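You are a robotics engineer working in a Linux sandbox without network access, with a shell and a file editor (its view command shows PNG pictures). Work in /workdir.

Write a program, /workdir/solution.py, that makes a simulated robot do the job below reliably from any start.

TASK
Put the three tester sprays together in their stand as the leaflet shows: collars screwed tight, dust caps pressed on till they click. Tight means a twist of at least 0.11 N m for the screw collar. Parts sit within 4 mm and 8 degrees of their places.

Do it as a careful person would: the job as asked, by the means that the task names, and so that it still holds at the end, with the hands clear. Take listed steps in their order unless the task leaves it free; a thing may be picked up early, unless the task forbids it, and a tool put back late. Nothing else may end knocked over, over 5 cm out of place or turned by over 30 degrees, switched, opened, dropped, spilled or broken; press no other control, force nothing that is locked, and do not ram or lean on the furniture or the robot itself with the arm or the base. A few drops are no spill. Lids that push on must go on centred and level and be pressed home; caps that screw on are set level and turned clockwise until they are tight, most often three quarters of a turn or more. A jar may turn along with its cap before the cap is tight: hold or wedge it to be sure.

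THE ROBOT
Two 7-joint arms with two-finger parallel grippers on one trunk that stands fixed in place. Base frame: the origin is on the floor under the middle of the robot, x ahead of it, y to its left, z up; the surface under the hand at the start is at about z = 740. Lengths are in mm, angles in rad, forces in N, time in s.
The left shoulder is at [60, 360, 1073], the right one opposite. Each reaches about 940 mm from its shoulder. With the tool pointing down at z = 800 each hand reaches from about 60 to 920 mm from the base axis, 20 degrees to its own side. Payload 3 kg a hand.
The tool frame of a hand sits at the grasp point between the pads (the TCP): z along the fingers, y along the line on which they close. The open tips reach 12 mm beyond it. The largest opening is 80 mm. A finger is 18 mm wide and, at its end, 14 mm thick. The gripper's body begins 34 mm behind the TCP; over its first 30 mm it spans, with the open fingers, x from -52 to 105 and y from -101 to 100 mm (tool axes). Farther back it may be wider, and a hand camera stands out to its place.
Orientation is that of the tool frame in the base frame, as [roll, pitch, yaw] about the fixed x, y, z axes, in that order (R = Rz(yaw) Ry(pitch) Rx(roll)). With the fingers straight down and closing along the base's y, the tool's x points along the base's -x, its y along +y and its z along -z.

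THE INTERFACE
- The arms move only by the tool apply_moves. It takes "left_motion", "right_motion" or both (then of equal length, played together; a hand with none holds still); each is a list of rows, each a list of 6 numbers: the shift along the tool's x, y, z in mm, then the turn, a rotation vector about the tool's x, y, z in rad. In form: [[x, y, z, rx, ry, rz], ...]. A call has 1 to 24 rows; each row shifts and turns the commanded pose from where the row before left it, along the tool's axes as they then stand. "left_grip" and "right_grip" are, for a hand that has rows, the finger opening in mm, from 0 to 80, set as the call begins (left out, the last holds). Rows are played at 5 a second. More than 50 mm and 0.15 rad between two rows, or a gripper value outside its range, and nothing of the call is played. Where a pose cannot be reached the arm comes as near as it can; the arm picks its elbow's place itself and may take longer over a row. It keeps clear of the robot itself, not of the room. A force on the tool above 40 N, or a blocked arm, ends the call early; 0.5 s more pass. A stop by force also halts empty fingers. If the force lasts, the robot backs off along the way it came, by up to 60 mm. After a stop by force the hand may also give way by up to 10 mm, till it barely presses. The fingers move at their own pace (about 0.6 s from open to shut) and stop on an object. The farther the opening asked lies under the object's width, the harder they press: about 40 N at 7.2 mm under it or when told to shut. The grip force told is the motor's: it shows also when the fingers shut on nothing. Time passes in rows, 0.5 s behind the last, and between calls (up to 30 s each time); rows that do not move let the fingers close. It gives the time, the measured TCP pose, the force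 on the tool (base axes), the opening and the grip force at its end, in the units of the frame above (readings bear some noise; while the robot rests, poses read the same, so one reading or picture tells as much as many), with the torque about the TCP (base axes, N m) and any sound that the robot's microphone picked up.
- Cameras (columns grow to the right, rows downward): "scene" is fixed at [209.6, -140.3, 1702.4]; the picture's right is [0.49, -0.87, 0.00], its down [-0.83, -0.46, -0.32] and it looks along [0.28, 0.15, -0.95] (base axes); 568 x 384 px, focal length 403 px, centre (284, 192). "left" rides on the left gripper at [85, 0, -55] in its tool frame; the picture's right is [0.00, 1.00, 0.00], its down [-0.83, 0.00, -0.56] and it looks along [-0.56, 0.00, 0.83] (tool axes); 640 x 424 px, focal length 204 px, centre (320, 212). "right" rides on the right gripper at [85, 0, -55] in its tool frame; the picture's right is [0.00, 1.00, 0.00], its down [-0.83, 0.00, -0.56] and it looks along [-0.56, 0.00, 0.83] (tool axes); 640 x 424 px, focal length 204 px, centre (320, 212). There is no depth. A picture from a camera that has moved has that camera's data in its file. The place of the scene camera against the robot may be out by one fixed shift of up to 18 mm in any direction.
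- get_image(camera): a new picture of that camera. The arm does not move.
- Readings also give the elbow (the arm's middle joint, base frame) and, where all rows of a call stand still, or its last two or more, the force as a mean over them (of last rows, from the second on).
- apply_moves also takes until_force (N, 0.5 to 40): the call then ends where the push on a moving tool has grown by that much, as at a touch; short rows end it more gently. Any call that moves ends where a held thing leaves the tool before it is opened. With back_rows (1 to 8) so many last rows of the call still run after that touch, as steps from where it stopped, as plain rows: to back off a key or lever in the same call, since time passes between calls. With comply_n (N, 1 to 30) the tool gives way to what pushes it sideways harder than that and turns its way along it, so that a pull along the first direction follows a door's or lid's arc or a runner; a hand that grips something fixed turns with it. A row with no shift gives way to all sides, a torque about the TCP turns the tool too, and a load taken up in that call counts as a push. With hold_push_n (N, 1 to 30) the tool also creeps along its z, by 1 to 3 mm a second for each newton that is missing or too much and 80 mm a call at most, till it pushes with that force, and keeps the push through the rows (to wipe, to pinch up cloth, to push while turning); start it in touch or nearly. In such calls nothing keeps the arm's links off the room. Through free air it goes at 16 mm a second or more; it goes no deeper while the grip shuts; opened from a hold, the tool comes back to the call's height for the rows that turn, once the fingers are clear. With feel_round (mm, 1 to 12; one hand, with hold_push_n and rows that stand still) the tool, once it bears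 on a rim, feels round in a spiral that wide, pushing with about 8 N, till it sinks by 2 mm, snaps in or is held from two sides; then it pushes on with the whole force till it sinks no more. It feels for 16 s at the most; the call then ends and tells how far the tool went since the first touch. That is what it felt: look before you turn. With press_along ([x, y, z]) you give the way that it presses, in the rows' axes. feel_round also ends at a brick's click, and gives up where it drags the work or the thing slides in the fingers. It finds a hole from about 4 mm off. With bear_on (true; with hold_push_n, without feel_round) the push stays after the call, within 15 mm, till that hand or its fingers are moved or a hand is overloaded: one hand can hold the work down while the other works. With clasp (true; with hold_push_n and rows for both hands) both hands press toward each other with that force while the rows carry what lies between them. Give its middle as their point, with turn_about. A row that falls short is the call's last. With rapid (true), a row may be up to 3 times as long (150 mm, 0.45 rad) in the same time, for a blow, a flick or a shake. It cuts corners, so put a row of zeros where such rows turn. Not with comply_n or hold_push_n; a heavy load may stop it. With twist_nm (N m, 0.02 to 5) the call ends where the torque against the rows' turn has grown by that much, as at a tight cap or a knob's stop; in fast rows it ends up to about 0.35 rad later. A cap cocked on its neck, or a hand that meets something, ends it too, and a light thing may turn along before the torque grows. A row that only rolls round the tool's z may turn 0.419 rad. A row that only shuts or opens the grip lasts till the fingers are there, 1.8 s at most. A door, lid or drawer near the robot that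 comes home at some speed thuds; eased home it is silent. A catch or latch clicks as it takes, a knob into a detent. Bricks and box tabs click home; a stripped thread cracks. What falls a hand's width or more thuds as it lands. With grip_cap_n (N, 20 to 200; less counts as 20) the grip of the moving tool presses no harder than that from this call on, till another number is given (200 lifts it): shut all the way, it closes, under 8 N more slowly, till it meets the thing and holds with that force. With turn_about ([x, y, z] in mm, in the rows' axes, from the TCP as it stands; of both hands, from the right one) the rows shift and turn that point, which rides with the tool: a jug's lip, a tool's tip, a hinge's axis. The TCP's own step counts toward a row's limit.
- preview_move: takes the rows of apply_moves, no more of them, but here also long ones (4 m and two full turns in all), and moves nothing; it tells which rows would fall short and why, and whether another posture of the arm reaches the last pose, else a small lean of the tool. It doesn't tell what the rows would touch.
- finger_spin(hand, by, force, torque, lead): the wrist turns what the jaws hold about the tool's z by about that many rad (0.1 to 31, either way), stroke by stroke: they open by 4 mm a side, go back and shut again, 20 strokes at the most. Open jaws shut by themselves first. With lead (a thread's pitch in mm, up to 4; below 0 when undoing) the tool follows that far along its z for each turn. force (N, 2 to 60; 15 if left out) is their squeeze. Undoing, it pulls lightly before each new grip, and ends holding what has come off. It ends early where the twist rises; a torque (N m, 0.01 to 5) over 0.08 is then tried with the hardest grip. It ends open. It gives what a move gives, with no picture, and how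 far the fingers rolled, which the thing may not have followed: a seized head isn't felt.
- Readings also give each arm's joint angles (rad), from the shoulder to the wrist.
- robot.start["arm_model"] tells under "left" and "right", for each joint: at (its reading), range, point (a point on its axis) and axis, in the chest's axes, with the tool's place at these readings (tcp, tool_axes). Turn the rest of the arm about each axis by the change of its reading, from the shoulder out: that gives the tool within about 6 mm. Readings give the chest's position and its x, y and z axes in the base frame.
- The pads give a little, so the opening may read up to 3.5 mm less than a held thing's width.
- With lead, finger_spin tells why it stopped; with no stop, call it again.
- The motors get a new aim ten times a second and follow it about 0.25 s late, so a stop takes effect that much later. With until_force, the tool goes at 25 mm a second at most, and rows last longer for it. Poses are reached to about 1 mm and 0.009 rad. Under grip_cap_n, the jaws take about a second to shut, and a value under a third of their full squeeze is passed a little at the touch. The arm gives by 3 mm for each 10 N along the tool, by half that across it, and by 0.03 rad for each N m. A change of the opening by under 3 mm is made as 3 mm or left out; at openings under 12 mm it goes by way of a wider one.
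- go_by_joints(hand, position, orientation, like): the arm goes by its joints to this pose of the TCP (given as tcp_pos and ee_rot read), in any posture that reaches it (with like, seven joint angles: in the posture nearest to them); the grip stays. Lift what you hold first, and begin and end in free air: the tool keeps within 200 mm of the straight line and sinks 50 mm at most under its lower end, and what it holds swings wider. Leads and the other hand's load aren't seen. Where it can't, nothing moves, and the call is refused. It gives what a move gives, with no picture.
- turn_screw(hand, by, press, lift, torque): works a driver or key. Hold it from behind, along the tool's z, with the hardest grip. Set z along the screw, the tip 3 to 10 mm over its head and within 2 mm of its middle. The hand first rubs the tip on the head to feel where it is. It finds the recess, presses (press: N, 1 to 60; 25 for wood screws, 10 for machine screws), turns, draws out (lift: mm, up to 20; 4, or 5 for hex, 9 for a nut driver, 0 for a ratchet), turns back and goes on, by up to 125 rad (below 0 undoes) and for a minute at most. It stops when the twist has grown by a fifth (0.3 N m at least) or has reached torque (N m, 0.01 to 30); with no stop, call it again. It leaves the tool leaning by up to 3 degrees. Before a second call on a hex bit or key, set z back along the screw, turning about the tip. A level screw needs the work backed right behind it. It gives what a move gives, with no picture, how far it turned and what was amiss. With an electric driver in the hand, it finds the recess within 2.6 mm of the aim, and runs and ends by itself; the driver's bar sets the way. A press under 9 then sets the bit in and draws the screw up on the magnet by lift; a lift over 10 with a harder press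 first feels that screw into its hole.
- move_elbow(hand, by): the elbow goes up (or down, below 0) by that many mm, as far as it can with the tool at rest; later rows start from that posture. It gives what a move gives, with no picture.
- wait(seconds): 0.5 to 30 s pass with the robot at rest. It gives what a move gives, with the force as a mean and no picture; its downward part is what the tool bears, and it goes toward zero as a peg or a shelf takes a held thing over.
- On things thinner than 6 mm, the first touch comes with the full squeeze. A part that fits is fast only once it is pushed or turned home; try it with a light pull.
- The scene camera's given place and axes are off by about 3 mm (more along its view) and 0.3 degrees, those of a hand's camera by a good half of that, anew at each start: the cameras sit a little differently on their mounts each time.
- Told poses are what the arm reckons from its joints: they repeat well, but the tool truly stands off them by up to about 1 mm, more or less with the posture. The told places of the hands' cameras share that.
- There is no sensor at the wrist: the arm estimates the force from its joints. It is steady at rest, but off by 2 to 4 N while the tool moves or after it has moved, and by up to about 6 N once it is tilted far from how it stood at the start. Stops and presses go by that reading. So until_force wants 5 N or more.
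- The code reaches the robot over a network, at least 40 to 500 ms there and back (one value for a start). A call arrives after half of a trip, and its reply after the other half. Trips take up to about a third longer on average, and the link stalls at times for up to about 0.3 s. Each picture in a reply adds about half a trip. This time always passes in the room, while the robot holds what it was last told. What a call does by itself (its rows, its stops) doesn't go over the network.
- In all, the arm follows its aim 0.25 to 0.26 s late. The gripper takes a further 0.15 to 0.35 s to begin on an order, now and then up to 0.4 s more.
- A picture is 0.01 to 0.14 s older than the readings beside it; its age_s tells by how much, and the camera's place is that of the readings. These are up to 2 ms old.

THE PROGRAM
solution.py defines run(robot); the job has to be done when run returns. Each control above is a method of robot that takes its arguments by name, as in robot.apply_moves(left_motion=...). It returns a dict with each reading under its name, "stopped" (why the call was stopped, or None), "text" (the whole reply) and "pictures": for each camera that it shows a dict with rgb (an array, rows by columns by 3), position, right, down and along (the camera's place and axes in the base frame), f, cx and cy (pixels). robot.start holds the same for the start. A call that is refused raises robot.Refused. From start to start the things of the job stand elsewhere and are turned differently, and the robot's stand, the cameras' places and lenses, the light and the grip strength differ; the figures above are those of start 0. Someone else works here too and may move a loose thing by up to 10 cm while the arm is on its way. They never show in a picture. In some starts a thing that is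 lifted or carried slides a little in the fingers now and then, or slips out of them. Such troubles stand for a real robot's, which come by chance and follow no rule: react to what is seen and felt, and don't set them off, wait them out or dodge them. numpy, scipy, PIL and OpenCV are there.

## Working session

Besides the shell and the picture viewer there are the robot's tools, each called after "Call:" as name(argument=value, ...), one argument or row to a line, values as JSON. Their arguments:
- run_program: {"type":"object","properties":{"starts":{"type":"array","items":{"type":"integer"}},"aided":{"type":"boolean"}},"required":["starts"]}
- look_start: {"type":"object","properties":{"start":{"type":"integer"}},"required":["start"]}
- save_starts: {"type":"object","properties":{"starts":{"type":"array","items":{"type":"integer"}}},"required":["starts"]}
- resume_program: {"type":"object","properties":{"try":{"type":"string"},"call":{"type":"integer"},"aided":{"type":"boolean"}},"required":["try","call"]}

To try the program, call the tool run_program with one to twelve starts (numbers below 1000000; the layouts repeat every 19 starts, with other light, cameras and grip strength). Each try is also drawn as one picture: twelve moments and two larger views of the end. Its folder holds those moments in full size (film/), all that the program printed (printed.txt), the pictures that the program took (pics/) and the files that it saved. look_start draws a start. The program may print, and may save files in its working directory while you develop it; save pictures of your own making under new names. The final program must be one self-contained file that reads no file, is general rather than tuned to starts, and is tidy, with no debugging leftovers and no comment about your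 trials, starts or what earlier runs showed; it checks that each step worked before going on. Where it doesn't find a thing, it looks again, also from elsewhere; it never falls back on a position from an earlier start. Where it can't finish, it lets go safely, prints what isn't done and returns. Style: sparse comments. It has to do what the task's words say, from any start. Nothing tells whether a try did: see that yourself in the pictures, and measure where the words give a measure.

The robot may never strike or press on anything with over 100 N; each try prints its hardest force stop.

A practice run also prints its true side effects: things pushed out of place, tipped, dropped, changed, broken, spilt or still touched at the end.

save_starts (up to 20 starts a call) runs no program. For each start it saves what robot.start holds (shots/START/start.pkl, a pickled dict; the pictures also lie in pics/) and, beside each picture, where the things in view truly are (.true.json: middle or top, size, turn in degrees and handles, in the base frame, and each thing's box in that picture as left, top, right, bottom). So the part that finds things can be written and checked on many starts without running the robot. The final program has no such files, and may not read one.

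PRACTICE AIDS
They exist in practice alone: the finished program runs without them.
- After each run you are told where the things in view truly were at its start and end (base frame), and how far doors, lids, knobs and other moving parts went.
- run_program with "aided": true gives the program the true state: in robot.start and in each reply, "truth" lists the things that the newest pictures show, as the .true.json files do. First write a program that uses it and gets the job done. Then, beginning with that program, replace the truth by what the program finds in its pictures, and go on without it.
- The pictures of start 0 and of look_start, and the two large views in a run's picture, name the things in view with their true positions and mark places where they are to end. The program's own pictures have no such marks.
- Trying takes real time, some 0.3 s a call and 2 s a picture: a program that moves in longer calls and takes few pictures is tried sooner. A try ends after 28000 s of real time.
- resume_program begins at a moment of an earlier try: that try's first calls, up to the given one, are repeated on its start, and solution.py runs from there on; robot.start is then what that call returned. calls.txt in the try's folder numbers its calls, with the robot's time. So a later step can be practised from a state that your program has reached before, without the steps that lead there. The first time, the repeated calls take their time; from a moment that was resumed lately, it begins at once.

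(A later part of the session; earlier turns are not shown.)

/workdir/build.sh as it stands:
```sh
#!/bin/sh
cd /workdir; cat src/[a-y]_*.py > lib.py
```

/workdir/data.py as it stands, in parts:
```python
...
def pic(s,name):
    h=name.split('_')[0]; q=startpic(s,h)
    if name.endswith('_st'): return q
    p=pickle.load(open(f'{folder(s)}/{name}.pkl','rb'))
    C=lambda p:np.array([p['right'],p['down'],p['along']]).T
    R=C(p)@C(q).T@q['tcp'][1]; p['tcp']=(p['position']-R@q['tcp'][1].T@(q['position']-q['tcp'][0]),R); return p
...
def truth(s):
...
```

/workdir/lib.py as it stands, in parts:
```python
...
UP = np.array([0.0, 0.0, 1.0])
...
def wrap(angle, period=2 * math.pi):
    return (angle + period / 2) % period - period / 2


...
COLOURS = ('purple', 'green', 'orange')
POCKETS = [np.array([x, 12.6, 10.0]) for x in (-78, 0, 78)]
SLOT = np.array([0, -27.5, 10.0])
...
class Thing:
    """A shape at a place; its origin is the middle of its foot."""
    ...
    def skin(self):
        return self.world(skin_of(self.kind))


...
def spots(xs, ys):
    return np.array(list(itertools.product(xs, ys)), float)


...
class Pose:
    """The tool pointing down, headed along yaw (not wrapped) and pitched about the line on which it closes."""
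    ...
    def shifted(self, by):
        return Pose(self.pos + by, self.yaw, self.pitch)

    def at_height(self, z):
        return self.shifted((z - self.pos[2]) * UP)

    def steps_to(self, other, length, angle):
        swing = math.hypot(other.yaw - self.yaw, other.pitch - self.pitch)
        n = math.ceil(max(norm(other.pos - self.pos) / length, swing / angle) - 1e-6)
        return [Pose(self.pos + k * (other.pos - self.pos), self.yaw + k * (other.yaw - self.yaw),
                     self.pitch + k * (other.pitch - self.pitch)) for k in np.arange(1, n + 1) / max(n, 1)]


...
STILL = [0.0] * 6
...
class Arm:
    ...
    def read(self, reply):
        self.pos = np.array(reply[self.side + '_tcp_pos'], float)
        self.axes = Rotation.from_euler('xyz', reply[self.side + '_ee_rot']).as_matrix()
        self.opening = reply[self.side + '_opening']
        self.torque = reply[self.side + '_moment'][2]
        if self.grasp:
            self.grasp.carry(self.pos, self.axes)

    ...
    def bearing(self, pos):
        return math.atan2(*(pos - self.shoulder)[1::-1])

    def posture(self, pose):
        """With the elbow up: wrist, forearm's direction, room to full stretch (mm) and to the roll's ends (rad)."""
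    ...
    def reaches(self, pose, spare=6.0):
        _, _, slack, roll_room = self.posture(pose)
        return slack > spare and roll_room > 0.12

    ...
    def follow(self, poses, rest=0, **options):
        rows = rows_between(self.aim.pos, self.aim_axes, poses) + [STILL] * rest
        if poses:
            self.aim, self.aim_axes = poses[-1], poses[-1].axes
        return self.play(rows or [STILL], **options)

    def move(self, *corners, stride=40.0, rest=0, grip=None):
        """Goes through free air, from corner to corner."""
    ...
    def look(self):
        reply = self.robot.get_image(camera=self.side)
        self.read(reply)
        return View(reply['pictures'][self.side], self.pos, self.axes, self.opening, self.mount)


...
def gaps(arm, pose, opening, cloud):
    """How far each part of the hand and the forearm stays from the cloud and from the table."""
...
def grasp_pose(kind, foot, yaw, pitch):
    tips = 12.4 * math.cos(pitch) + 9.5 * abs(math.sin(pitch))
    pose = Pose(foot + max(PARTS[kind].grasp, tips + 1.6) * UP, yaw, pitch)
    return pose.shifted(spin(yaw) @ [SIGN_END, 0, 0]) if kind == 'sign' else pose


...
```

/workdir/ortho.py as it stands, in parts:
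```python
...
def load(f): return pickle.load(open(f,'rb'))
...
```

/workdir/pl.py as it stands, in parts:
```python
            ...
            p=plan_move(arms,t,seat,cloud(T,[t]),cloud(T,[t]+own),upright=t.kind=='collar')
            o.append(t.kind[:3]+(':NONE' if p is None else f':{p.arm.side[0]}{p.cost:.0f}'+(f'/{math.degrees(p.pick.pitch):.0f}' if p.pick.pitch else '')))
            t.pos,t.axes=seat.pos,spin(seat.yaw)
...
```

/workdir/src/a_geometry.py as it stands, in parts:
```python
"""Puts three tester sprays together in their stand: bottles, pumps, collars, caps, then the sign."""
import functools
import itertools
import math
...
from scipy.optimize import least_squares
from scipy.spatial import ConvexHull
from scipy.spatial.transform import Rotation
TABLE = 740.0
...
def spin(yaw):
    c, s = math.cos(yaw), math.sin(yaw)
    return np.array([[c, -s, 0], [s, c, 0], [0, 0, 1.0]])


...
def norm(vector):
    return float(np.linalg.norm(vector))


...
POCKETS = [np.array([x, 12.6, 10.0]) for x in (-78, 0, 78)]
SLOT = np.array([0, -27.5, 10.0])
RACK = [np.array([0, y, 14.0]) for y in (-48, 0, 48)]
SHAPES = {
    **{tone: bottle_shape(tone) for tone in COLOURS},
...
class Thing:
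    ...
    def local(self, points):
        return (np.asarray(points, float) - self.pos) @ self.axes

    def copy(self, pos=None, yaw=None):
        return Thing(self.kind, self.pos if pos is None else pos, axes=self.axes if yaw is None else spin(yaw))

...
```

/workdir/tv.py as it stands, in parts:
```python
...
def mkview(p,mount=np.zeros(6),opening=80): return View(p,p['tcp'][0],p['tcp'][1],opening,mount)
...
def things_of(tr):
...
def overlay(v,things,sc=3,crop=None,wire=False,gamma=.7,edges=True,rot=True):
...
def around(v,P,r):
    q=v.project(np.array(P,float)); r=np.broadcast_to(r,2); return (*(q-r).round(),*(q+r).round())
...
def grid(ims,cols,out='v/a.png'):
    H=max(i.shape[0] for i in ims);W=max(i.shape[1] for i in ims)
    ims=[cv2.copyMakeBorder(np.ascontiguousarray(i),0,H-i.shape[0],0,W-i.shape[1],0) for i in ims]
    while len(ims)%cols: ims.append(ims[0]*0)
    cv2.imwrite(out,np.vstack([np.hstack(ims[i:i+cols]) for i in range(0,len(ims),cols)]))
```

View /workdir/v/a.png

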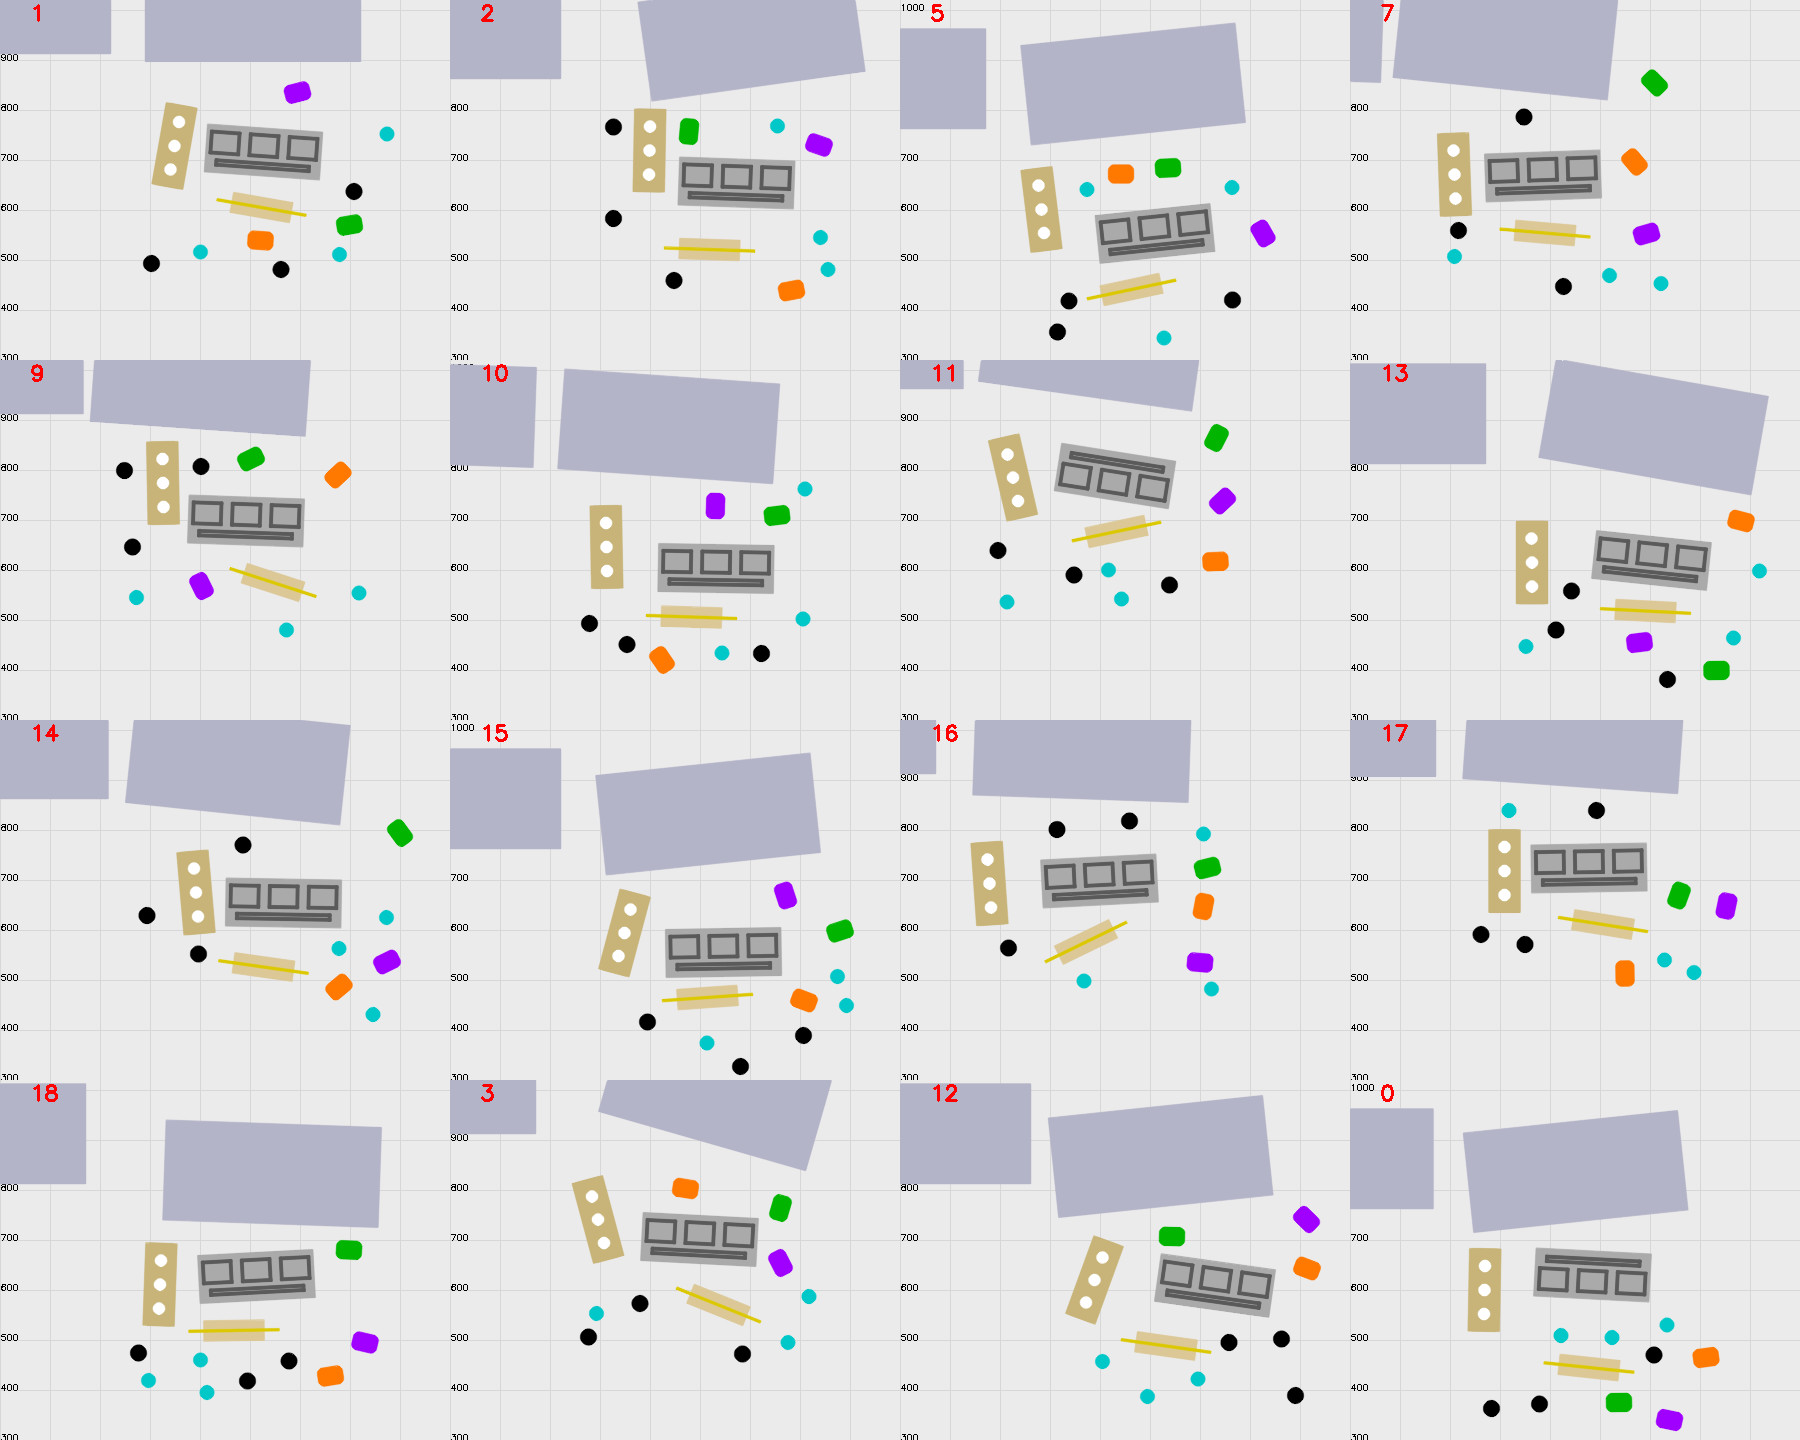

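```bash
cd /workdir; export OMP_NUM_THREADS=1; cat > pl2.py <<'E'
from tv import *
import sys,time
W=pickle.load(open('worlds.pkl','rb'))
class R: pass
def world(s):
    r=R(); r.start=pickle.load(open(f'shots/{s}/start.pkl','rb')); arms=[Arm(r,h) for h in('right','left')]
    return arms,[Thing(*x) for x in W[s]]
def cloud(T,ex=()): return np.vstack([t.skin() for t in T if t not in ex])
def filled(T):
    st=[t for t in T if t.kind=='stand'][0]
    for kinds,dz in((COLOURS,0),(('pump',),10),(('collar',),107),(('cap',),123)):
        for i,t in enumerate([t for k in kinds for t in T if t.kind==k]):
            t.pos,t.axes=st.world(POCKETS[i]+dz*UP),st.axes
    return st
if __name__=='__main__':
  np.set_printoptions(precision=0,suppress=True,linewidth=200)
  for s in range(19):
    arms,T=world(s); st=filled(T); sg=[t for t in T if t.kind=='sign'][0]; a=arms[0]
    for nm,foot,yaw,pl in(('pick',sg.pos,sg.yaw,0),('place',st.world(SLOT)+4*UP,st.yaw,1)):
        yaw=wrap(yaw+math.pi/2,math.pi)-math.pi/2
        for pitch in(-72,):
            p=grasp_pose('sign',foot,yaw,math.radians(pitch))
            g=gaps(a,p,9 if pl else 18,cloud(T,[sg]))
            print(s,nm,round(math.degrees(yaw)),p.pos,'slack %.0f roll %.2f'%a.posture(p)[2:], g[:6].min().round(),g[6:])
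E
python3 pl2.py; python3 - <<'E'
import pickle
d=pickle.load(open('/workdir/shots/0/start.pkl','rb'))
for h in('left','right'): print(d['arm_model'][h])
E
```

```text
0 pick -96 [437. -66. 786.] slack 324 roll 1.94 99.0 [38. 39.  9. 99. 84. 52. 42. 86.]
0 place -93 [654. -74. 790.] slack 148 roll 1.54 -1.0 [13. 27. 13. 20. 40. 56. 46. 85.]
1 pick -100 [ 591. -110.  786.] slack 220 roll 1.71 51.0 [ 36.  39.   9. 108.  84.  52.  42.  84.]
1 place -94 [ 683. -113.  790.] slack 132 roll 1.50 -1.0 [13. 43. 13. 20. 40. 56. 46. 84.]
2 pick -92 [ 519. -107.  786.] slack 260 roll 1.79 62.0 [ 22.  27.   9. 118.  84.  52.  42.  85.]
2 place -92 [ 624. -160.  790.] slack 180 roll 1.61 -1.0 [13. 43. 13. 20. 40. 56. 46. 86.]
3 pick -112 [ 538. -119.  786.] slack 288 roll 1.88 99.0 [38. 39.  9. 99. 84. 52. 42. 86.]
3 place -93 [670. -85. 790.] slack 137 roll 1.51 -1.0 [13. 43. 13. 20. 40. 56. 46. 84.]
4 pick -113 [ 501. -116.  786.] slack 319 roll 1.94 94.0 [ 38.  39.   9. 134.  84.  52.  42.  86.]
4 place -105 [ 632. -170.  790.] slack 204 roll 1.67 -1.0 [13. 43. 13. 20. 40. 56. 46. 87.]
5 pick -78 [461. -49. 786.] slack 262 roll 1.79 36.0 [-18. -17.   9.  73.  77.  20.  42.  80.]
5 place -84 [ 536. -100.  790.] slack 228 roll 1.71 -1.0 [13. 43. 13. 20. 40. 56. 46. 88.]
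6 pick -89 [483.  18. 786.] slack 247 roll 1.78 52.0 [ 37.  39.   9. 112.  84.  52.  42.  85.]
6 place -88 [578.  35. 790.] slack 169 roll 1.60 -1.0 [13. 43. 13. 20. 40. 56. 46. 86.]
7 pick -95 [547.  22. 786.] slack 208 roll 1.71 55.0 [ 36.  39.   9. 112.  84.  52.  42.  84.]
7 place -88 [645.  25. 790.] slack 121 roll 1.47 -1.0 [13. 43. 13. 20. 40. 56. 46. 83.]
8 pick -114 [ 512. -151.  786.] slack 318 roll 1.94 83.0 [ 38.  39.   9. 134.  84.  52.  42.  86.]
8 place -90 [ 634. -177.  790.] slack 167 roll 1.58 -1.0 [13. 43. 13. 20. 40. 56. 46. 86.]
9 pick -108 [ 548. -130.  786.] slack 273 roll 1.84 99.0 [38. 39.  9. 99. 84. 52. 42. 86.]
9 place -92 [668. -79. 790.] slack 135 roll 1.50 -1.0 [13. 43. 13. 20. 40. 56. 46. 84.]
10 pick -92 [504. -71. 786.] slack 265 roll 1.81 38.0 [-9.  2.  9. 81. 84. 46. 42. 85.]
10 place -91 [ 575. -120.  790.] slack 215 roll 1.69 -1.0 [13. 43. 13. 20. 40. 56. 46. 87.]
11 pick -78 [697. -19. 786.] slack 65 roll 1.33 10.0 [ 1. 33.  9. 41. 51. 52. 42. 76.]
11 place -99 [802. -21. 790.] slack 30 roll 1.18 -1.0 [13. 43. 13. 20. 40. 56. 46. 74.]
12 pick -98 [ 477. -119.  786.] slack 309 roll 1.90 62.0 [ 21.  23.   9. 118.  84.  45.  42.  86.]
12 place -98 [ 570. -213.  790.] slack 240 roll 1.74 -1.0 [13. 43. 13. 20. 40. 56. 46. 88.]
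13 pick -93 [ 514. -179.  786.] slack 273 roll 1.82 35.0 [ 7. 39.  9. 81. 84. 52. 42. 85.]
13 place -96 [ 583. -188.  790.] slack 225 roll 1.71 -1.0 [13. 43. 13. 20. 40. 56. 46. 88.]
14 pick -98 [ 515. -114.  786.] slack 278 roll 1.84 68.0 [ 25.  39.   9. 134.  84.  52.  42.  86.]
14 place -91 [ 626. -155.  790.] slack 176 roll 1.60 -1.0 [13. 43. 13. 20. 40. 56. 46. 86.]
15 pick -86 [ 472. -103.  786.] slack 283 roll 1.84 30.0 [-19.   6.   9.  64.  70.  46.  42.  85.]
15 place -89 [ 530. -135.  790.] slack 250 roll 1.76 -1.0 [13. 43. 13. 20. 40. 56. 46. 89.]
16 pick -64 [616.  49. 786.] slack 75 roll 1.38 30.0 [-21. -20.   1.  50.  49.   5.  29.  73.]
16 place -87 [676.  12. 790.] slack 97 roll 1.41 -1.0 [13. 43. 13. 20. 40. 56. 46. 81.]
17 pick -99 [598. -93. 786.] slack 209 roll 1.69 62.0 [ 38.  39.   9. 124.  84.  52.  42.  84.]
17 place -89 [699. -66. 790.] slack 101 roll 1.42 -1.0 [13. 43. 13. 20. 40. 56. 46. 82.]
18 pick -89 [522. -56. 786.] slack 241 roll 1.75 43.0 [ 1.  8.  9. 91. 84. 50. 42. 84.]
18 place -87 [ 605. -102.  790.] slack 179 roll 1.61 -1.0 [13. 38. 13. 20. 40. 56. 46. 86.]
{'at': [0.18588, 0.07557, 0.07732, 2.11272, -0.00733, 0.95278, 0.26634], 'range': [[-2.86234, 2.86234], [-1.72788, 1.72788], [-2.86234, 2.86234], [0.10472, 3.03687], [-2.86234, 2.86234], [-0.57596, 3.12414], [-3.64774, 2.07694]], 'point': [[60.0, 360.0, 0.0], [60.0, 360.0, 0.0], [83.5, 355.6, 315.1], [162.9, 334.2, 308.9], [511.2, 239.5, 153.9], [511.2, 239.5, 153.9], [596.1, 216.3, 46.9]], 'axis': [[0.0, 0.0, -1.0], [0.1847, 0.9828, 0.0], [-0.0743, 0.014, -0.9971], [0.2598, 0.9656, -0.0058], [-0.7865, 0.2151, 0.5789], [0.2639, 0.9645, 0.0001], [-0.0006, 0.0, 1.0]], 'slides': [False, False, False, False, False, False, False], 'tcp': [596.2, 216.3, -53.1], 'tool_axes': [[-1.0, 0.0008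, -0.0006], [0.0008, 1.0, 0.0], [0.0006, 0.0, -1.0]]}
{'at': [0.17523, -0.19024, 0.08919, 2.26247, 0.01955, 1.06936, 0.25395], 'range': [[-2.86234, 2.86234], [-1.72788, 1.72788], [-2.86234, 2.86234], [0.10472, 3.03687], [-2.86234, 2.86234], [-0.57596, 3.12414], [-3.64774, 2.07694]], 'point': [[60.0, -360.0, 0.0], [60.0, -360.0, 0.0], [1.2, -370.4, 310.3], [79.3, -349.1, 325.8], [443.2, -253.2, 213.3], [443.2, -253.2, 213.3], [528.3, -231.1, 106.3]], 'axis': [[0.0, 0.0, 1.0], [-0.1743, 0.9847, 0.0], [-0.1862, -0.033, 0.982], [-0.2598, 0.9655, -0.0169], [0.8485, 0.2199, -0.4813], [-0.2507, 0.9681, 0.0003], [-0.0008, 0.0001, -1.0]], 'slides': [False, False, False, False, False, False, False], 'tcp': [528.2, -231.1, 6.3], 'tool_axes': [[-1.0, 0.0005, 0.0008], [0.0005, 1.0, 0.0001], [-0.0008, 0.0001, -1.0]]}
```

```bash
cd /workdir; cat ex2.py | head -90; ls runs/013_start0 runs/013_start0/pics | head -50; cat runs/013_start0/pics/001*.json | head -30; df -h . | tail -1
```

```text
import numpy as np, pickle, time
from scipy.spatial.transform import Rotation as Rot
DOWN=np.diag([-1.,1,-1])
def Rz(a): return Rot.from_euler('z',a).as_matrix()
def ori(yaw=0,pitch=0):
    return Rz(np.radians(yaw))@Rot.from_euler('y',-np.radians(pitch)).as_matrix()@DOWN
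class X:
    def __init__(s,robot):
        s.r=robot; s.last=robot.start; s.n=0; s.shots=[]
        s.cmd={h:s.pose(h) for h in('left','right')}
    def pose(s,h):
        return np.array(s.last[h+'_tcp_pos']),Rot.from_euler('xyz',s.last[h+'_ee_rot']).as_matrix()
    def go(s,h,p,R=None,step=40,grip=None,**k):
        p0,R0=s.cmd[h]; p=np.array(p,float)
        if R is None: R=R0
        rv=Rot.from_matrix(R0.T@R).as_rotvec()
        n=max(1,int(np.ceil(np.linalg.norm(p-p0)/step)),int(np.ceil(np.linalg.norm(rv)/0.14)))
        rows=[];Rc=R0
        for i in range(n):
            rows.append(list(Rc.T@(p-p0)/n)+list(rv/n)); Rc=Rc@Rot.from_rotvec(rv/n).as_matrix()
        for i in range(0,n,24):
            a={h+'_motion':[[float(x) for x in r] for r in rows[i:i+24]]}
            if grip is not None: a[h+'_grip']=grip
            t=time.time()
            s.last=s.r.apply_moves(**a,**k)
            if s.last['stopped']: break
        s.cmd[h]=(p,R) if not s.last['stopped'] else s.pose(h)
        print(h,'go',np.round(p,1),'->',s.last[h+'_tcp_pos'],s.last[h+'_ee_rot'],'F',s.last[h+'_contact_force'],'open',s.last[h+'_opening'],s.last['stopped'],list(s.last.get('pictures',{})),round(time.time()-t,2))
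        return s.last
    def cam(s,h,target,dist,yaw,pitch):
        R=ori(yaw,pitch); along=R@np.array([-.562,0,.827])
        c=np.array(target,float)-along*dist
        return c-R@np.array([85,0,-55.]),R
    def shot(s,h,name):
        r=s.r.get_image(camera=h)
        p=r['pictures'][h]
        pickle.dump(dict(p,truth=r.get('truth'),tcp=s.pose(h) if h!='scene' else None),open(name+'.pkl','wb'))
        return p
def tools(robot):
    x=X(robot)
    def rep(r,tag=''):
        x.last=r
        print(tag,r['right_tcp_pos'],r['right_ee_rot'],r.get('right_mean force',r['right_contact_force']),r['right_moment'],r['right_opening'],' | '.join(l for l in r['text'].split('\n') if not l.startswith(('time','left','chest','right','truth','stops so'))))
    def grip(g,h='right',**k):
        r=robot.apply_moves(**{h+'_motion':[[0]*6],h+'_grip':g},**k); rep(r,'grip')
    def truth(n):
        r=robot.get_image(camera='scene')
        print('   ',[ (t['name'][-6:],t['centre'],t.get('yaw'),t.get('tilt')) for t in r['truth'] if (any(k in t['name'] for k in n.split()) or 'stand' in t['name']) and t['centre'][0]>560 and t['centre'][1]<100])
    return x,rep,grip,truth
runs/013_start0:
calls.txt
film
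film.png
left_c0.pkl
left_c1.pkl
left_c2.pkl
left_s0.pkl
left_s1.pkl
left_s2.pkl
pics
printed.txt
right_c0.pkl
right_c1.pkl
right_c2.pkl
right_s0.pkl
right_s1.pkl
right_s2.pkl
scene.pkl
solution.py

runs/013_start0/pics:
000_left.json
000_left.png
000_right.json
000_right.png
000_scene.json
000_scene.png
003_right.json
003_right.png
006_right.json
006_right.png
008_right.json
008_right.png
012_right.json
012_right.png
014_right.json
014_right.png
017_right.json
017_right.png
022_left.json
022_left.png
025_left.json
025_left.png
027_left.json
027_left.png
031_left.json
031_left.png
033_left.json
033_left.png
/dev/vda        252G  2.0G   80G   3% /cat: 'runs/013_start0/pics/001*.json': No such file or directory
```

```bash
cd /workdir; export OMP_NUM_THREADS=1; ls v | head -40; python3 - <<'E'
from tv import *
ims=[]
for s in (0,11):
    T=things_of(truth(s)); sg=[t for t in T if t.kind=='sign'][0]
    for n in ('right_s0','left_s1','left_c1','right_c2'):
        v=mkview(pic(s,n)); ims.append(overlay(v,[],3,around(v,sg.pos+[0,0,15],(75,50))))
grid(ims,4)
E
```

```text
a.png
b.png
m0.png
m1.png
m2.png
```

View /workdir/v/a.png

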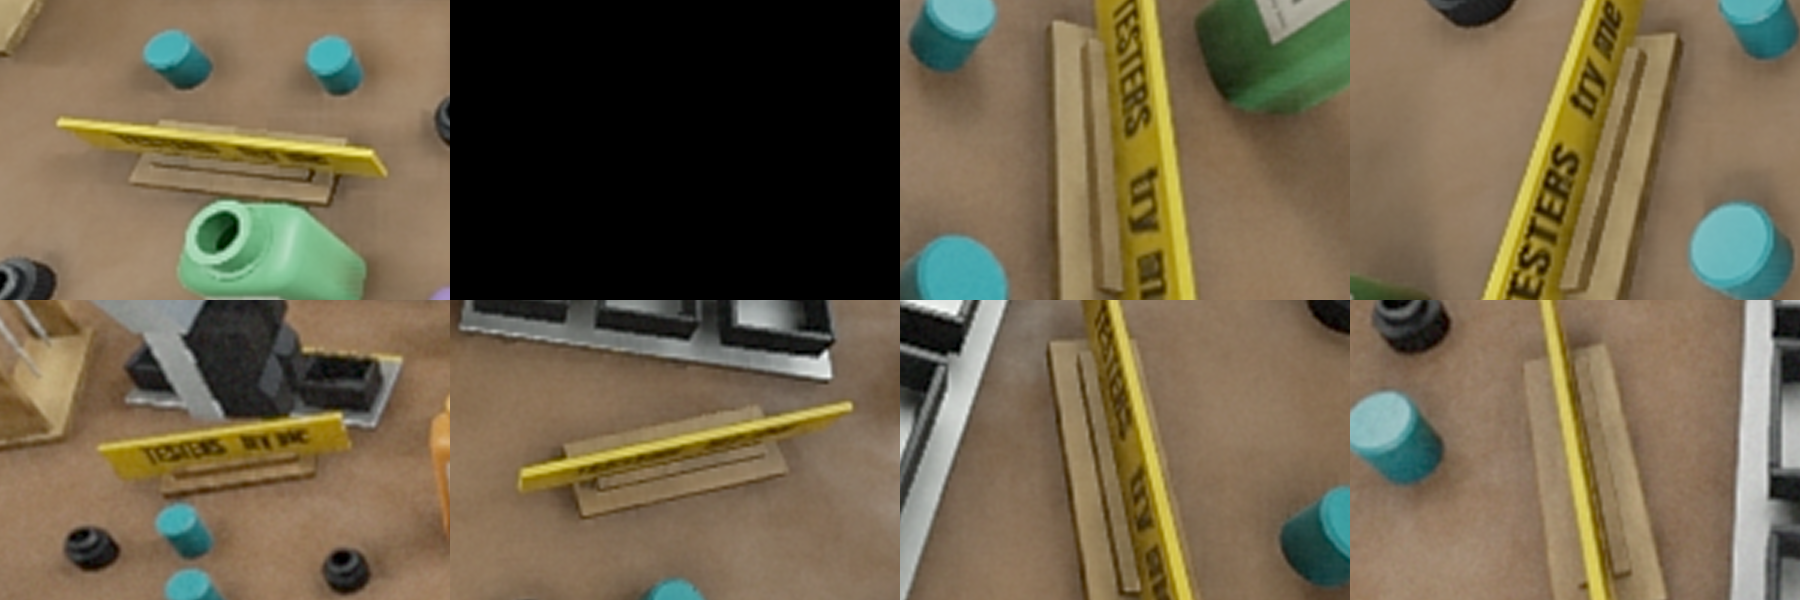

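```bash
cd /workdir; export OMP_NUM_THREADS=1; cat > src/e_plan.py <<'E'


# ---------------------------------------------------------------- planning

def boxes(*rows):
    """Rounded boxes from rows of (x range, y range, z range, rounding)."""
    spans = np.array([row[:3] for row in rows], float)
    rounding = np.array([row[3] for row in rows], float)
    return spans.mean(2), abs(spans[..., 1] - spans[..., 0]) / 2 - rounding[:, None], rounding


def box_gaps(points, shape):
    middles, halves, rounding = shape
    if not len(points):
        return np.full(len(middles), 99.0)
    outside = abs(points[:, None] - middles) - halves
    return (np.linalg.norm(outside.clip(min=0), axis=-1) + outside.max(-1).clip(max=0)).min(0) - rounding


@functools.lru_cache(None)
def hand_boxes(opening):
    fingers = [((-9.5, 9.5), (side * opening / 2, side * (opening / 2 + thick)), zs, 0)
               for side in (-1, 1) for thick, zs in ((14.3, (-5, 12)), (20, (-14, -5)), (26, (-34, -14)))]
    return boxes(*fingers, ((-21, 21), (-104, 104), (-80, -34), 4), ((-32, 32), (-104, 104), (-110, -70), 8),
                 ((-53, -20), (-17, 17), (-81, -45), 0), ((76, 111), (-17, 17), (-84, -46), 4),
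                 ((20, 85), (-8, 8), (-105, -62), 0), ((-32, 32), (-94, 82), (-158, -108), 10),
                 ((-47, 47), (-47, 47), (-270, -108), 28))


FINGER_BOXES = 6


def gaps(arm, pose, opening, cloud):
    """How far each part of the hand and the forearm stays from the cloud and from the table."""
    middles, halves, rounding = shape = hand_boxes(round(opening))
    near = (cloud - pose.pos) @ pose.axes
    near = near[(abs(near - [28, 0, -128]) < [110, 130, 166]).all(1)]
    floor = pose.pos[2] + middles @ pose.axes[2] - halves @ abs(pose.axes[2]) - rounding - TABLE
    floor[:FINGER_BOXES] = 99
    wrist, forearm, _, _ = arm.posture(pose)
    balls = wrist - np.outer([-45, 0, 60, 120, 180], forearm)
    tall = cloud[cloud[:, 2] > balls[:, 2].min() - 90]
    arm_gap = np.linalg.norm(tall[:, None] - balls, axis=-1).min(initial=200) - 62
    return np.r_[np.minimum(box_gaps(near, shape), floor), min(arm_gap, balls[:, 2].min() - 62 - TABLE)]


def load_gap(load, cloud):
    near = load.local(cloud)
    shape = boxes(*[(*zip(s.points.min(0), s.points.max(0)), 0) for s in load.solids])
    return box_gaps(near[(abs(near) < 170).all(1)], shape).min()


def crowding(gap):
    return 10 * ((1 - gap.clip(max=20) / 20) ** 3).sum()


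class Part:
    """How one kind of part is handled. Heights are over its foot.

    stroke: how far over its seat its foot starts; play: how far off the seat's height it may come to rest."""

    def __init__(self, height, grasp, widths, symmetry, stroke, play, pitches):
        self.height, self.grasp, self.widths, self.symmetry = height, grasp, widths, symmetry
        self.stroke, self.play, self.pitches = stroke, play, pitches

    def width(self, twist):
        return self.widths[round(twist / (math.pi / 2)) % len(self.widths)]


LEANS = (0, 10, -10, 20, -20, 28, -28)
STEEP_LEANS = LEANS + (-40, -50)
PARTS = {**{tone: Part(118, 88, (36, 50), math.pi, 38, 6, LEANS) for tone in COLOURS},
         'pump': Part(138, 128, (14,), 2 * math.pi, 122, 6, LEANS),
         'collar': Part(24, 14, (31,), None, 45, 3, (0,)),
         'cap': Part(32, 22, (27,), None, 36, 3, (0,)),
         'sign': Part(34, 36, (4,), math.pi, 18, 3, (-72, -66, -60))}
SIGN_END, SIGN_DROP = 89.0, 4.0
EASY = 14.0

Plan = collections.namedtuple('Plan', 'cost arm pick place')


def grasp_pose(kind, foot, yaw, pitch):
    tips = 12.4 * math.cos(pitch) + 9.5 * abs(math.sin(pitch))
    pose = Pose(foot + max(PARTS[kind].grasp, tips + 1.6) * UP, yaw, pitch)
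    return pose.shifted(spin(yaw) @ [SIGN_END, 0, 0]) if kind == 'sign' else pose


def open_width(kind, twist):
    return PARTS[kind].width(twist) + (14 if kind == 'sign' else 22)


def free_width(kind, twist):
    return PARTS[kind].width(twist) + (6 if kind == 'sign' else 9)


def rate_poses(arm, thing, pitch, cloud, placing=False):
    """The poses in which the arm can hold the thing where it is, with their costs."""
    kind = thing.kind
    step = math.pi if kind == 'sign' else math.pi / 2 if kind in COLOURS else math.pi / 12
    cloud = cloud[np.linalg.norm(cloud[:, :2] - thing.pos[:2], axis=1) < 420]
    lift = max(PARTS[kind].stroke + 20, TABLE + 70 - thing.pos[2])
    rated = []
    for k in range(-math.ceil(7 / step), math.ceil(7 / step) + 1):
        pose = grasp_pose(kind, thing.pos, thing.yaw + k * step, pitch)
        facing = pose.yaw - arm.bearing(thing.pos)
        top = pose.shifted(lift * UP)
        if abs(facing) > 3.8 or not (arm.reaches(pose) and arm.reaches(top)):
            continue
        gap = gaps(arm, pose, (free_width if placing else open_width)(kind, k * step), cloud)
        if placing and kind == 'sign':
            gap[:FINGER_BOXES] += 8
        if gap[:FINGER_BOXES].min() > 1.5 and gap[FINGER_BOXES:].min() > 3.5:
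            stretch = max(0, 60 - arm.posture(top)[2])
            rated.append((crowding(gap) + 0.8 * abs(facing) + 0.06 * stretch, pose))
    return rated


def turned_right(goal, yaw):
    symmetry = PARTS[goal.kind].symmetry
    return not (symmetry and goal.seated) or abs(wrap(yaw - goal.yaw, symmetry)) < 0.14


def wrong_turn_cost(goal, yaw):
    """A pump's nozzle should face the front if it can; other parts must fit their seats."""
    return 0 if turned_right(goal, yaw) else 12 if goal.kind == 'pump' else math.inf


class Scene:
    """What is known to stand on the table."""

    def __init__(self, arms):
        self.arms, self.things, self.clutter = arms, [], np.zeros((0, 3))

    def all(self, *kinds):
        return [thing for thing in self.things if thing.kind in kinds]

    def loose(self, *kinds):
        return [thing for thing in self.all(*kinds) if not thing.seated]

    def one(self, kind):
        return self.all(kind)[0]

    def cloud(self, without=(), extra=()):
        return np.vstack([self.clutter] + [t.skin() for t in [*self.things, *extra] if t not in without])

    def stack(self, place):
        return [t for t in self.things if t.seated and norm(t.pos[:2] - place[:2]) < 12]

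    def seat(self, kind, index):
        """The part as it is to stand in its place."""
        stand = self.one('stand')
        place = stand.world(SLOT if kind == 'sign' else POCKETS[index] + SEAT_HEIGHTS.get(kind, 0) * UP)
        goal = Thing(kind, place, stand.yaw)
        goal.seated = True
        return goal

    def plan(self, thing, goal, pitches=None, arms=None):
        """The best arm and poses to take the thing to the goal, or None."""
        pitches, best = pitches or PARTS[thing.kind].pitches, None
        here, there = self.cloud([thing]), self.cloud([thing, *self.stack(goal.pos)])
        for pitch, arm in itertools.product(pitches, arms or self.arms):
            base = 0.2 * abs(pitch - pitches[0]) + 3 * (pitch != pitches[0]) + 1.5 * arm.parked
            if best and base > best.cost:
                continue
            picks = rate_poses(arm, thing, math.radians(pitch), here)
            places = picks and rate_poses(arm, goal, math.radians(pitch), there, placing=True)
            for (pick_cost, pick), (place_cost, place) in itertools.product(picks, places):
                swing = place.yaw - pick.yaw
                cost = base + pick_cost + place_cost + 0.3 * abs(swing) + wrong_turn_cost(goal, thing.yaw + swing)
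                if cost < (best.cost if best else math.inf):
                    best = Plan(cost, arm, pick, place)
        return best

    def free_spots(self, thing, count=3):
        """The thing as it could stand on bare table near the robot, best first."""
        places = spots(range(300, 640, 15), range(-390, 391, 15))
        cloud = self.cloud([thing], self.sprays())
        low, tall = (cKDTree(part[:, :2]).query(places)[0] for part in (cloud, cloud[cloud[:, 2] > TABLE + 48]))
        room = np.minimum(low, tall - 45)
        merit = np.where(room > 42, room.clip(max=75), -np.inf) - 0.04 * np.linalg.norm(places - thing.pos[:2], axis=1)
        found = []
        while len(found) < count and merit.max() > -np.inf:
            place = places[merit.argmax()]
            found.append(thing.copy([*place, TABLE]))
            merit[np.linalg.norm(places - place, axis=1) < 110] = -np.inf
        return found

    def sprays(self):
        return [self.seat(kind, index) for index, tone in enumerate(COLOURS) for kind in (tone, 'collar', 'cap')]

    def awkward(self, thing):
        """Whether the thing will be hard to take from straight above once the sprays stand."""
        cloud = self.cloud([thing, *self.loose(*COLOURS)], self.sprays())
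        return all(cost > EASY for arm in self.arms for cost, _ in rate_poses(arm, thing, 0, cloud))

    def plan_aside(self, thing):
        """A plan and a free spot to move the thing out of a tight or distant place, or None."""
        pitches = LEANS if thing.kind in COLOURS else STEEP_LEANS
        options = []
        for spot in self.free_spots(thing, 4):
            plan = self.plan(thing, spot, pitches)
            if plan:
                options.append((plan, spot))
                if plan.cost < EASY:
                    break
        return min(options, key=lambda option: option[0].cost, default=None)
E
python3 - <<'E'
import re
p='/workdir/src/a_geometry.py'; s=open(p).read()
s=s.replace("import functools\n","import collections\nimport functools\n").replace("import ConvexHull","import ConvexHull, cKDTree")
s=s.replace("SLOT = np.array([0, -27.5, 10.0])\n","SLOT = np.array([0, -27.5, 10.0])\nSEAT_HEIGHTS = {'pump': 10.0, 'collar': 113.0, 'cap': 124.0}\n")
open(p,'w').write(s)
E
./build.sh; cat > pl3.py <<'E'
from pl2 import *
def sim(s,T=None,verbose=True):
    arms,T0=world(s); sc=Scene(arms); sc.things=T or T0; o=[]; t0=time.time(); bad=0
    def tag(t,p): return t.kind[:3]+(':NONE' if p is None else f':{p.arm.side[0]}{p.cost:.0f}'+(f'/{math.degrees(p.pick.pitch):.0f}' if p.pick.pitch else ''))
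    def put(t,g,p):
        t.pos=g.pos.copy(); t.axes=spin(t.yaw+p.place.yaw-p.pick.yaw) if p else g.axes; t.seated=g.seated
    def aside(t):
        r=sc.plan_aside(t); o.append('['+tag(t,r and r[0])+']')
        if r: put(t,r[1],r[0])
        return r
    def direct(t,i):
        g=sc.seat(t.kind,i); p=sc.plan(t,g)
        if (p is None or p.cost>2*EASY) and t.kind not in('pump','sign') and aside(t): p=sc.plan(t,g)
        o.append(tag(t,p)); put(t,g,p)
    while sc.loose(*COLOURS):
        for t in sc.loose('collar','cap'):
            if sc.awkward(t): aside(t)
        t=max(sc.loose(*COLOURS),key=lambda t:t.pos[0]); direct(t,COLOURS.index(t.kind))
    for k in('pump','collar','cap'):
        for i in range(3): direct(sc.loose(k)[0],i)
    direct(sc.one('sign'),0)
    print(s,' '.join(o),round(time.time()-t0),flush=True)
if __name__=='__main__':
    for s in range(int(sys.argv[1]),int(sys.argv[2])): sim(s)
E
python3 pl3.py 0 10 > o1 & python3 pl3.py 10 19 > o2; wait; cat o1 o2
```

```text
0 ora:r1 gre:r1 pur:r1 pum:l7 pum:l7 pum:l7 col:l0 col:l0 col:l0 cap:r0 cap:r0 cap:l0 sig:r15/-72 5
1 [pur:r8/10] pur:r5 gre:r2 ora:r2 pum:l4 pum:l6 pum:l13/10 col:l0 col:r1 col:r0 cap:l0 cap:r1 cap:r0 sig:r13/-72 3
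2 [cap:r2] [col:l9/20] gre:l5 pur:r2 ora:r2 pum:l3 pum:l5 pum:l12/10 col:l0 col:l0 col:l3 cap:r0 cap:r0 cap:r0 sig:r13/-72 4
3 ora:l8/10 gre:r2 pur:r4 pum:l4 pum:l5 pum:l11/10 col:l0 col:l0 col:r0 cap:l0 cap:l0 cap:r0 sig:r13/-72 3
4 gre:r1 ora:r2 pur:l2 pum:l5 pum:l7 pum:l13/10 col:r0 col:r1 col:r0 cap:r0 cap:r1 cap:r0 sig:r14/-72 3
5 gre:l2 ora:l2 pur:r1 pum:l4 pum:l4 pum:l4 col:l4 col:l0 col:l0 cap:l4 cap:r0 cap:l0 sig:r25/-66 4
6 [cap:l8/20] [cap:l7/10] gre:r1 ora:l1 pur:l3 pum:l4 pum:l4 pum:l4 col:l5 col:r0 col:r0 cap:l0 cap:r0 cap:r0 sig:r14/-72 3
7 [col:NONE] [col:l1] gre:r10/20 [col:NONE] ora:r1 [col:NONE] pur:l3 pum:l3 pum:l4 pum:l4 [col:NONE] col:NONE col:l0 col:l0 cap:l0 cap:l0 cap:r0 sig:r14/-72 22
8 gre:r1 pur:r2 ora:r2 pum:l3 pum:l5 pum:l13/10 col:l0 col:r1 col:r2 cap:r0 cap:r13 cap:r0 sig:r13/-72 3
9 [col:NONE] [col:l9/20] gre:r9/20 [col:NONE] ora:r3 [col:NONE] pur:l3 pum:l3 pum:l5 pum:l12/10 [col:NONE] col:NONE col:l1 col:l2 cap:l0 cap:r1 cap:r0 sig:r13/-72 19
10 pur:r3 gre:r2 ora:r1 pum:l4 pum:l4 pum:l4 col:l0 col:l0 col:r0 cap:r0 cap:r0 cap:r0 sig:NONE 3
11 gre:r14/20 pur:r5 ora:l4 pum:l15/10 pum:l9 pum:l11 col:l4 col:l2 col:l1 cap:l3 cap:l2 cap:l1 sig:NONE 3
12 pur:r1 gre:r25 ora:r2 pum:l4 pum:r4 pum:r6 col:r0 col:l0 col:r1 cap:l0 cap:r0 cap:r0 sig:r13/-72 4
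13 [col:r7/10] ora:r1 pur:r1 gre:l1 pum:l3 pum:l4 pum:r7 col:l0 col:r0 col:r2 cap:r0 cap:l0 cap:r0 sig:r17/-72 5
14 [col:NONE] [col:r35/28] gre:r1 [col:NONE] pur:r3 [col:NONE] ora:r3 pum:l3 pum:l4 pum:l11/10 [col:NONE] col:NONE col:l0 col:l4 cap:r0 cap:r0 cap:r0 sig:r14/-72 34
15 pur:r1 gre:r2 ora:l2 pum:l4 pum:l4 pum:l4 col:r0 col:l0 col:l0 cap:r0 cap:r0 cap:r0 sig:NONE 2
16 [col:l8/20] [col:l10/10] [col:l1] gre:r4 ora:l2 pur:l2 pum:l3 pum:l4 pum:l4 col:l0 col:l0 col:l0 [cap:r2] cap:l0 cap:l0 cap:l1 sig:NONE 3
17 [cap:NONE] [col:l15/-28] gre:r3 [cap:NONE] [pur:r1] pur:NONE [cap:NONE] ora:r2 pum:l3 pum:l5 pum:l12/10 col:l1 col:l6 col:r0 [cap:NONE] cap:NONE cap:l2 cap:r0 sig:r14/-72 11
18 gre:r1 pur:r2 ora:l1 pum:l4 pum:l4 pum:l4 col:l4 col:r0 col:r0 cap:l0 cap:l1 cap:l0 sig:NONE 3
```

```bash
cd /workdir; cat > exp_head.py <<'E'

import pickle
KIND={'tester stand':'stand','mist pump':'pump','tester sign':'sign','screw collar':'collar','dust cap':'cap','pump holder':'pump holder','sign holder':'sign holder'}
def T(r,name): return [t for t in r['truth'] if t['name']==name]
def show(robot,*names):
    r=robot.get_image(camera='scene'); print([(t['name'],t['centre'],t.get('yaw')) for t in r['truth'] if t['name'] in names])
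    return r
E
cat lib.py exp_head.py > solution.py; cat >> solution.py <<'E'
def run(robot):
    R,L=Arm(robot,'right'),Arm(robot,'left')
    R.move(R.aim.at_height(1080),Pose((330,-580,1080),-.5))
    L.move(L.aim.at_height(1080),Pose((330,580,1080),.5),rest=2)
    r=robot.get_image(camera='left'); print([k for k in r if k!='pictures'])
    r=show(robot,'pump holder','sign holder','tester sign')
    h=np.array(T(r,'pump holder')[0]['centre']); hy=math.radians(T(r,'pump holder')[0]['yaw']+90)
    s=np.array(T(r,'tester sign')[0]['centre']); sy=math.radians(T(r,'tester sign')[0]['yaw']+90)
    for p in (Pose((h[0]-190,h[1]+20,900),0,.5),Pose((h[0]-70,h[1]+170,900),-1.3,.5)):
        L.move(p.at_height(1000),p,rest=2); L.look(); L.move(p.at_height(1000))
    # lean on the holder's side near its foot
    p=Pose((h[0],h[1]+75,757),hy-math.pi/2,.2)
    L.move(p.at_height(1000),p,rest=2,grip=0)
    print('push',L.follow(p.steps_to(p.shifted([0,-45,0]),3,1),until_force=8),L.pos)
    L.move(p,p.at_height(1000))
    p=Pose((s[0]+24,s[1],764),sy,0)
    L.move(p.at_height(1000),p,rest=2,grip=60)
    print('push',L.follow(p.steps_to(p.shifted([-35,0,0]),3,1),until_force=8),L.pos)
    L.move(L.aim.shifted([4,0,0]),p.at_height(1000),Pose((330,580,1080),.5))
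    show(robot,'pump holder','sign holder','tester sign')
    a=grasp_pose('sign',np.array([s[0]-25,s[1]-40,790]),sy-math.pi/2,math.radians(-72))
    R.move(a.at_height(1000),a,rest=2); print(R.pos,a.pos,R.pose.yaw,R.pose.pitch); R.look()
    for g in (18,0,10,0,8,14):
        r=robot.apply_moves(right_motion=[STILL],right_grip=g); print(g,r['right_opening'],r['time'])
    print(r['text'])
E
```

```text
(no output)
```

Call:
run_program(
  starts=[7],
  aided=true,
)

```text
start 7: the program crashed; ended at 8 s after 4 calls; force stops 0; side effects: none; picture: runs/015_start7/film.png
truly, at the start (base frame, mm): tester stand middle [669.0, 115.0, 758.0], turned -88.0 degrees; purple spray bottle middle [553.0, -92.0, 799.0], turned -74.0 degrees; mist pump middle [624.0, 290.0, 823.0], turned -88.0 degrees; green spray bottle middle [855.0, -108.0, 799.0], turned 44.0 degrees; mist pump middle [672.0, 292.0, 823.0], turned -88.0 degrees; orange spray bottle middle [697.0, -68.0, 799.0], turned 40.0 degrees; mist pump middle [720.0, 294.0, 823.0], turned -88.0 degrees; tester sign middle [555.0, 111.0, 767.0], turned -95.0 degrees; screw collar middle [560.0, 284.0, 752.0], turned 87.0 degrees; dust cap middle [508.0, 292.0, 756.0], turned 179.0 degrees; screw collar middle [448.0, 74.0, 752.0], turned 3.0 degrees; dust cap middle [470.0, -18.0, 756.0], turned 6.0 degrees; screw collar middle [787.0, 153.0, 752.0], turned 176.0 degrees; dust cap middle [454.0, -121.0, 756.0], turned -127.0 degrees; pump holder middle [672.0, 292.0, 801.0], turned -88.0 degrees; laundry bar carton middle [509.0, 415.0, 749.0], turned -90.0 degrees
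truly, at the end (base frame, mm): tester stand middle [669.0, 115.0, 758.0], turned -88.0 degrees; purple spray bottle middle [553.0, -92.0, 799.0], turned -74.0 degrees; mist pump middle [624.0, 290.0, 823.0], turned -88.0 degrees; green spray bottle middle [855.0, -108.0, 799.0], turned 44.0 degrees; mist pump middle [672.0, 292.0, 823.0], turned -88.0 degrees; orange spray bottle middle [697.0, -68.0, 799.0], turned 40.0 degrees; mist pump middle [720.0, 294.0, 823.0], turned -88.0 degrees; tester sign middle [555.0, 111.0, 767.0], turned -95.0 degrees; screw collar middle [560.0, 284.0, 752.0], turned 87.0 degrees; dust cap middle [508.0, 292.0, 756.0], turned 179.0 degrees; screw collar middle [448.0, 74.0, 752.0], turned 3.0 degrees; dust cap middle [470.0, -18.0, 756.0], turned 6.0 degrees; screw collar middle [787.0, 153.0, 752.0], turned 176.0 degrees; dust cap middle [454.0, -121.0, 756.0], turned -127.0 degrees; green mailer right front ear middle [476.0, 592.0, 741.0], turned to -0.0 degrees (shut 90.0, open 0.0); green mailer front wall middle [475.0, 695.0, 741.0], turned to 0.0 degrees (shut 90.0, open 0.0)
truly, parts that move: green mailer right front ear turns from 90 (shut) to 0 (open) degrees: -0 at the start, -0 to -0 on the way, -0 at the end; green mailer front wall turns from 90 (shut) to 0 (open) degrees: 0 at the start, 0 to 0 on the way, 0 at the end
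['stopped', 'text', 'taken', 'truth']
[('tester sign', [555.0, 111.0, 767.0], -95.0)]
Traceback (most recent call last):
  File "solution.py", line 839, in run
    h=np.array(T(r,'pump holder')[0]['centre']); hy=math.radians(T(r,'pump holder')[0]['yaw']+90)
               ~~~~~~~~~~~~~~~~~~^^^
IndexError: list index out of range
```

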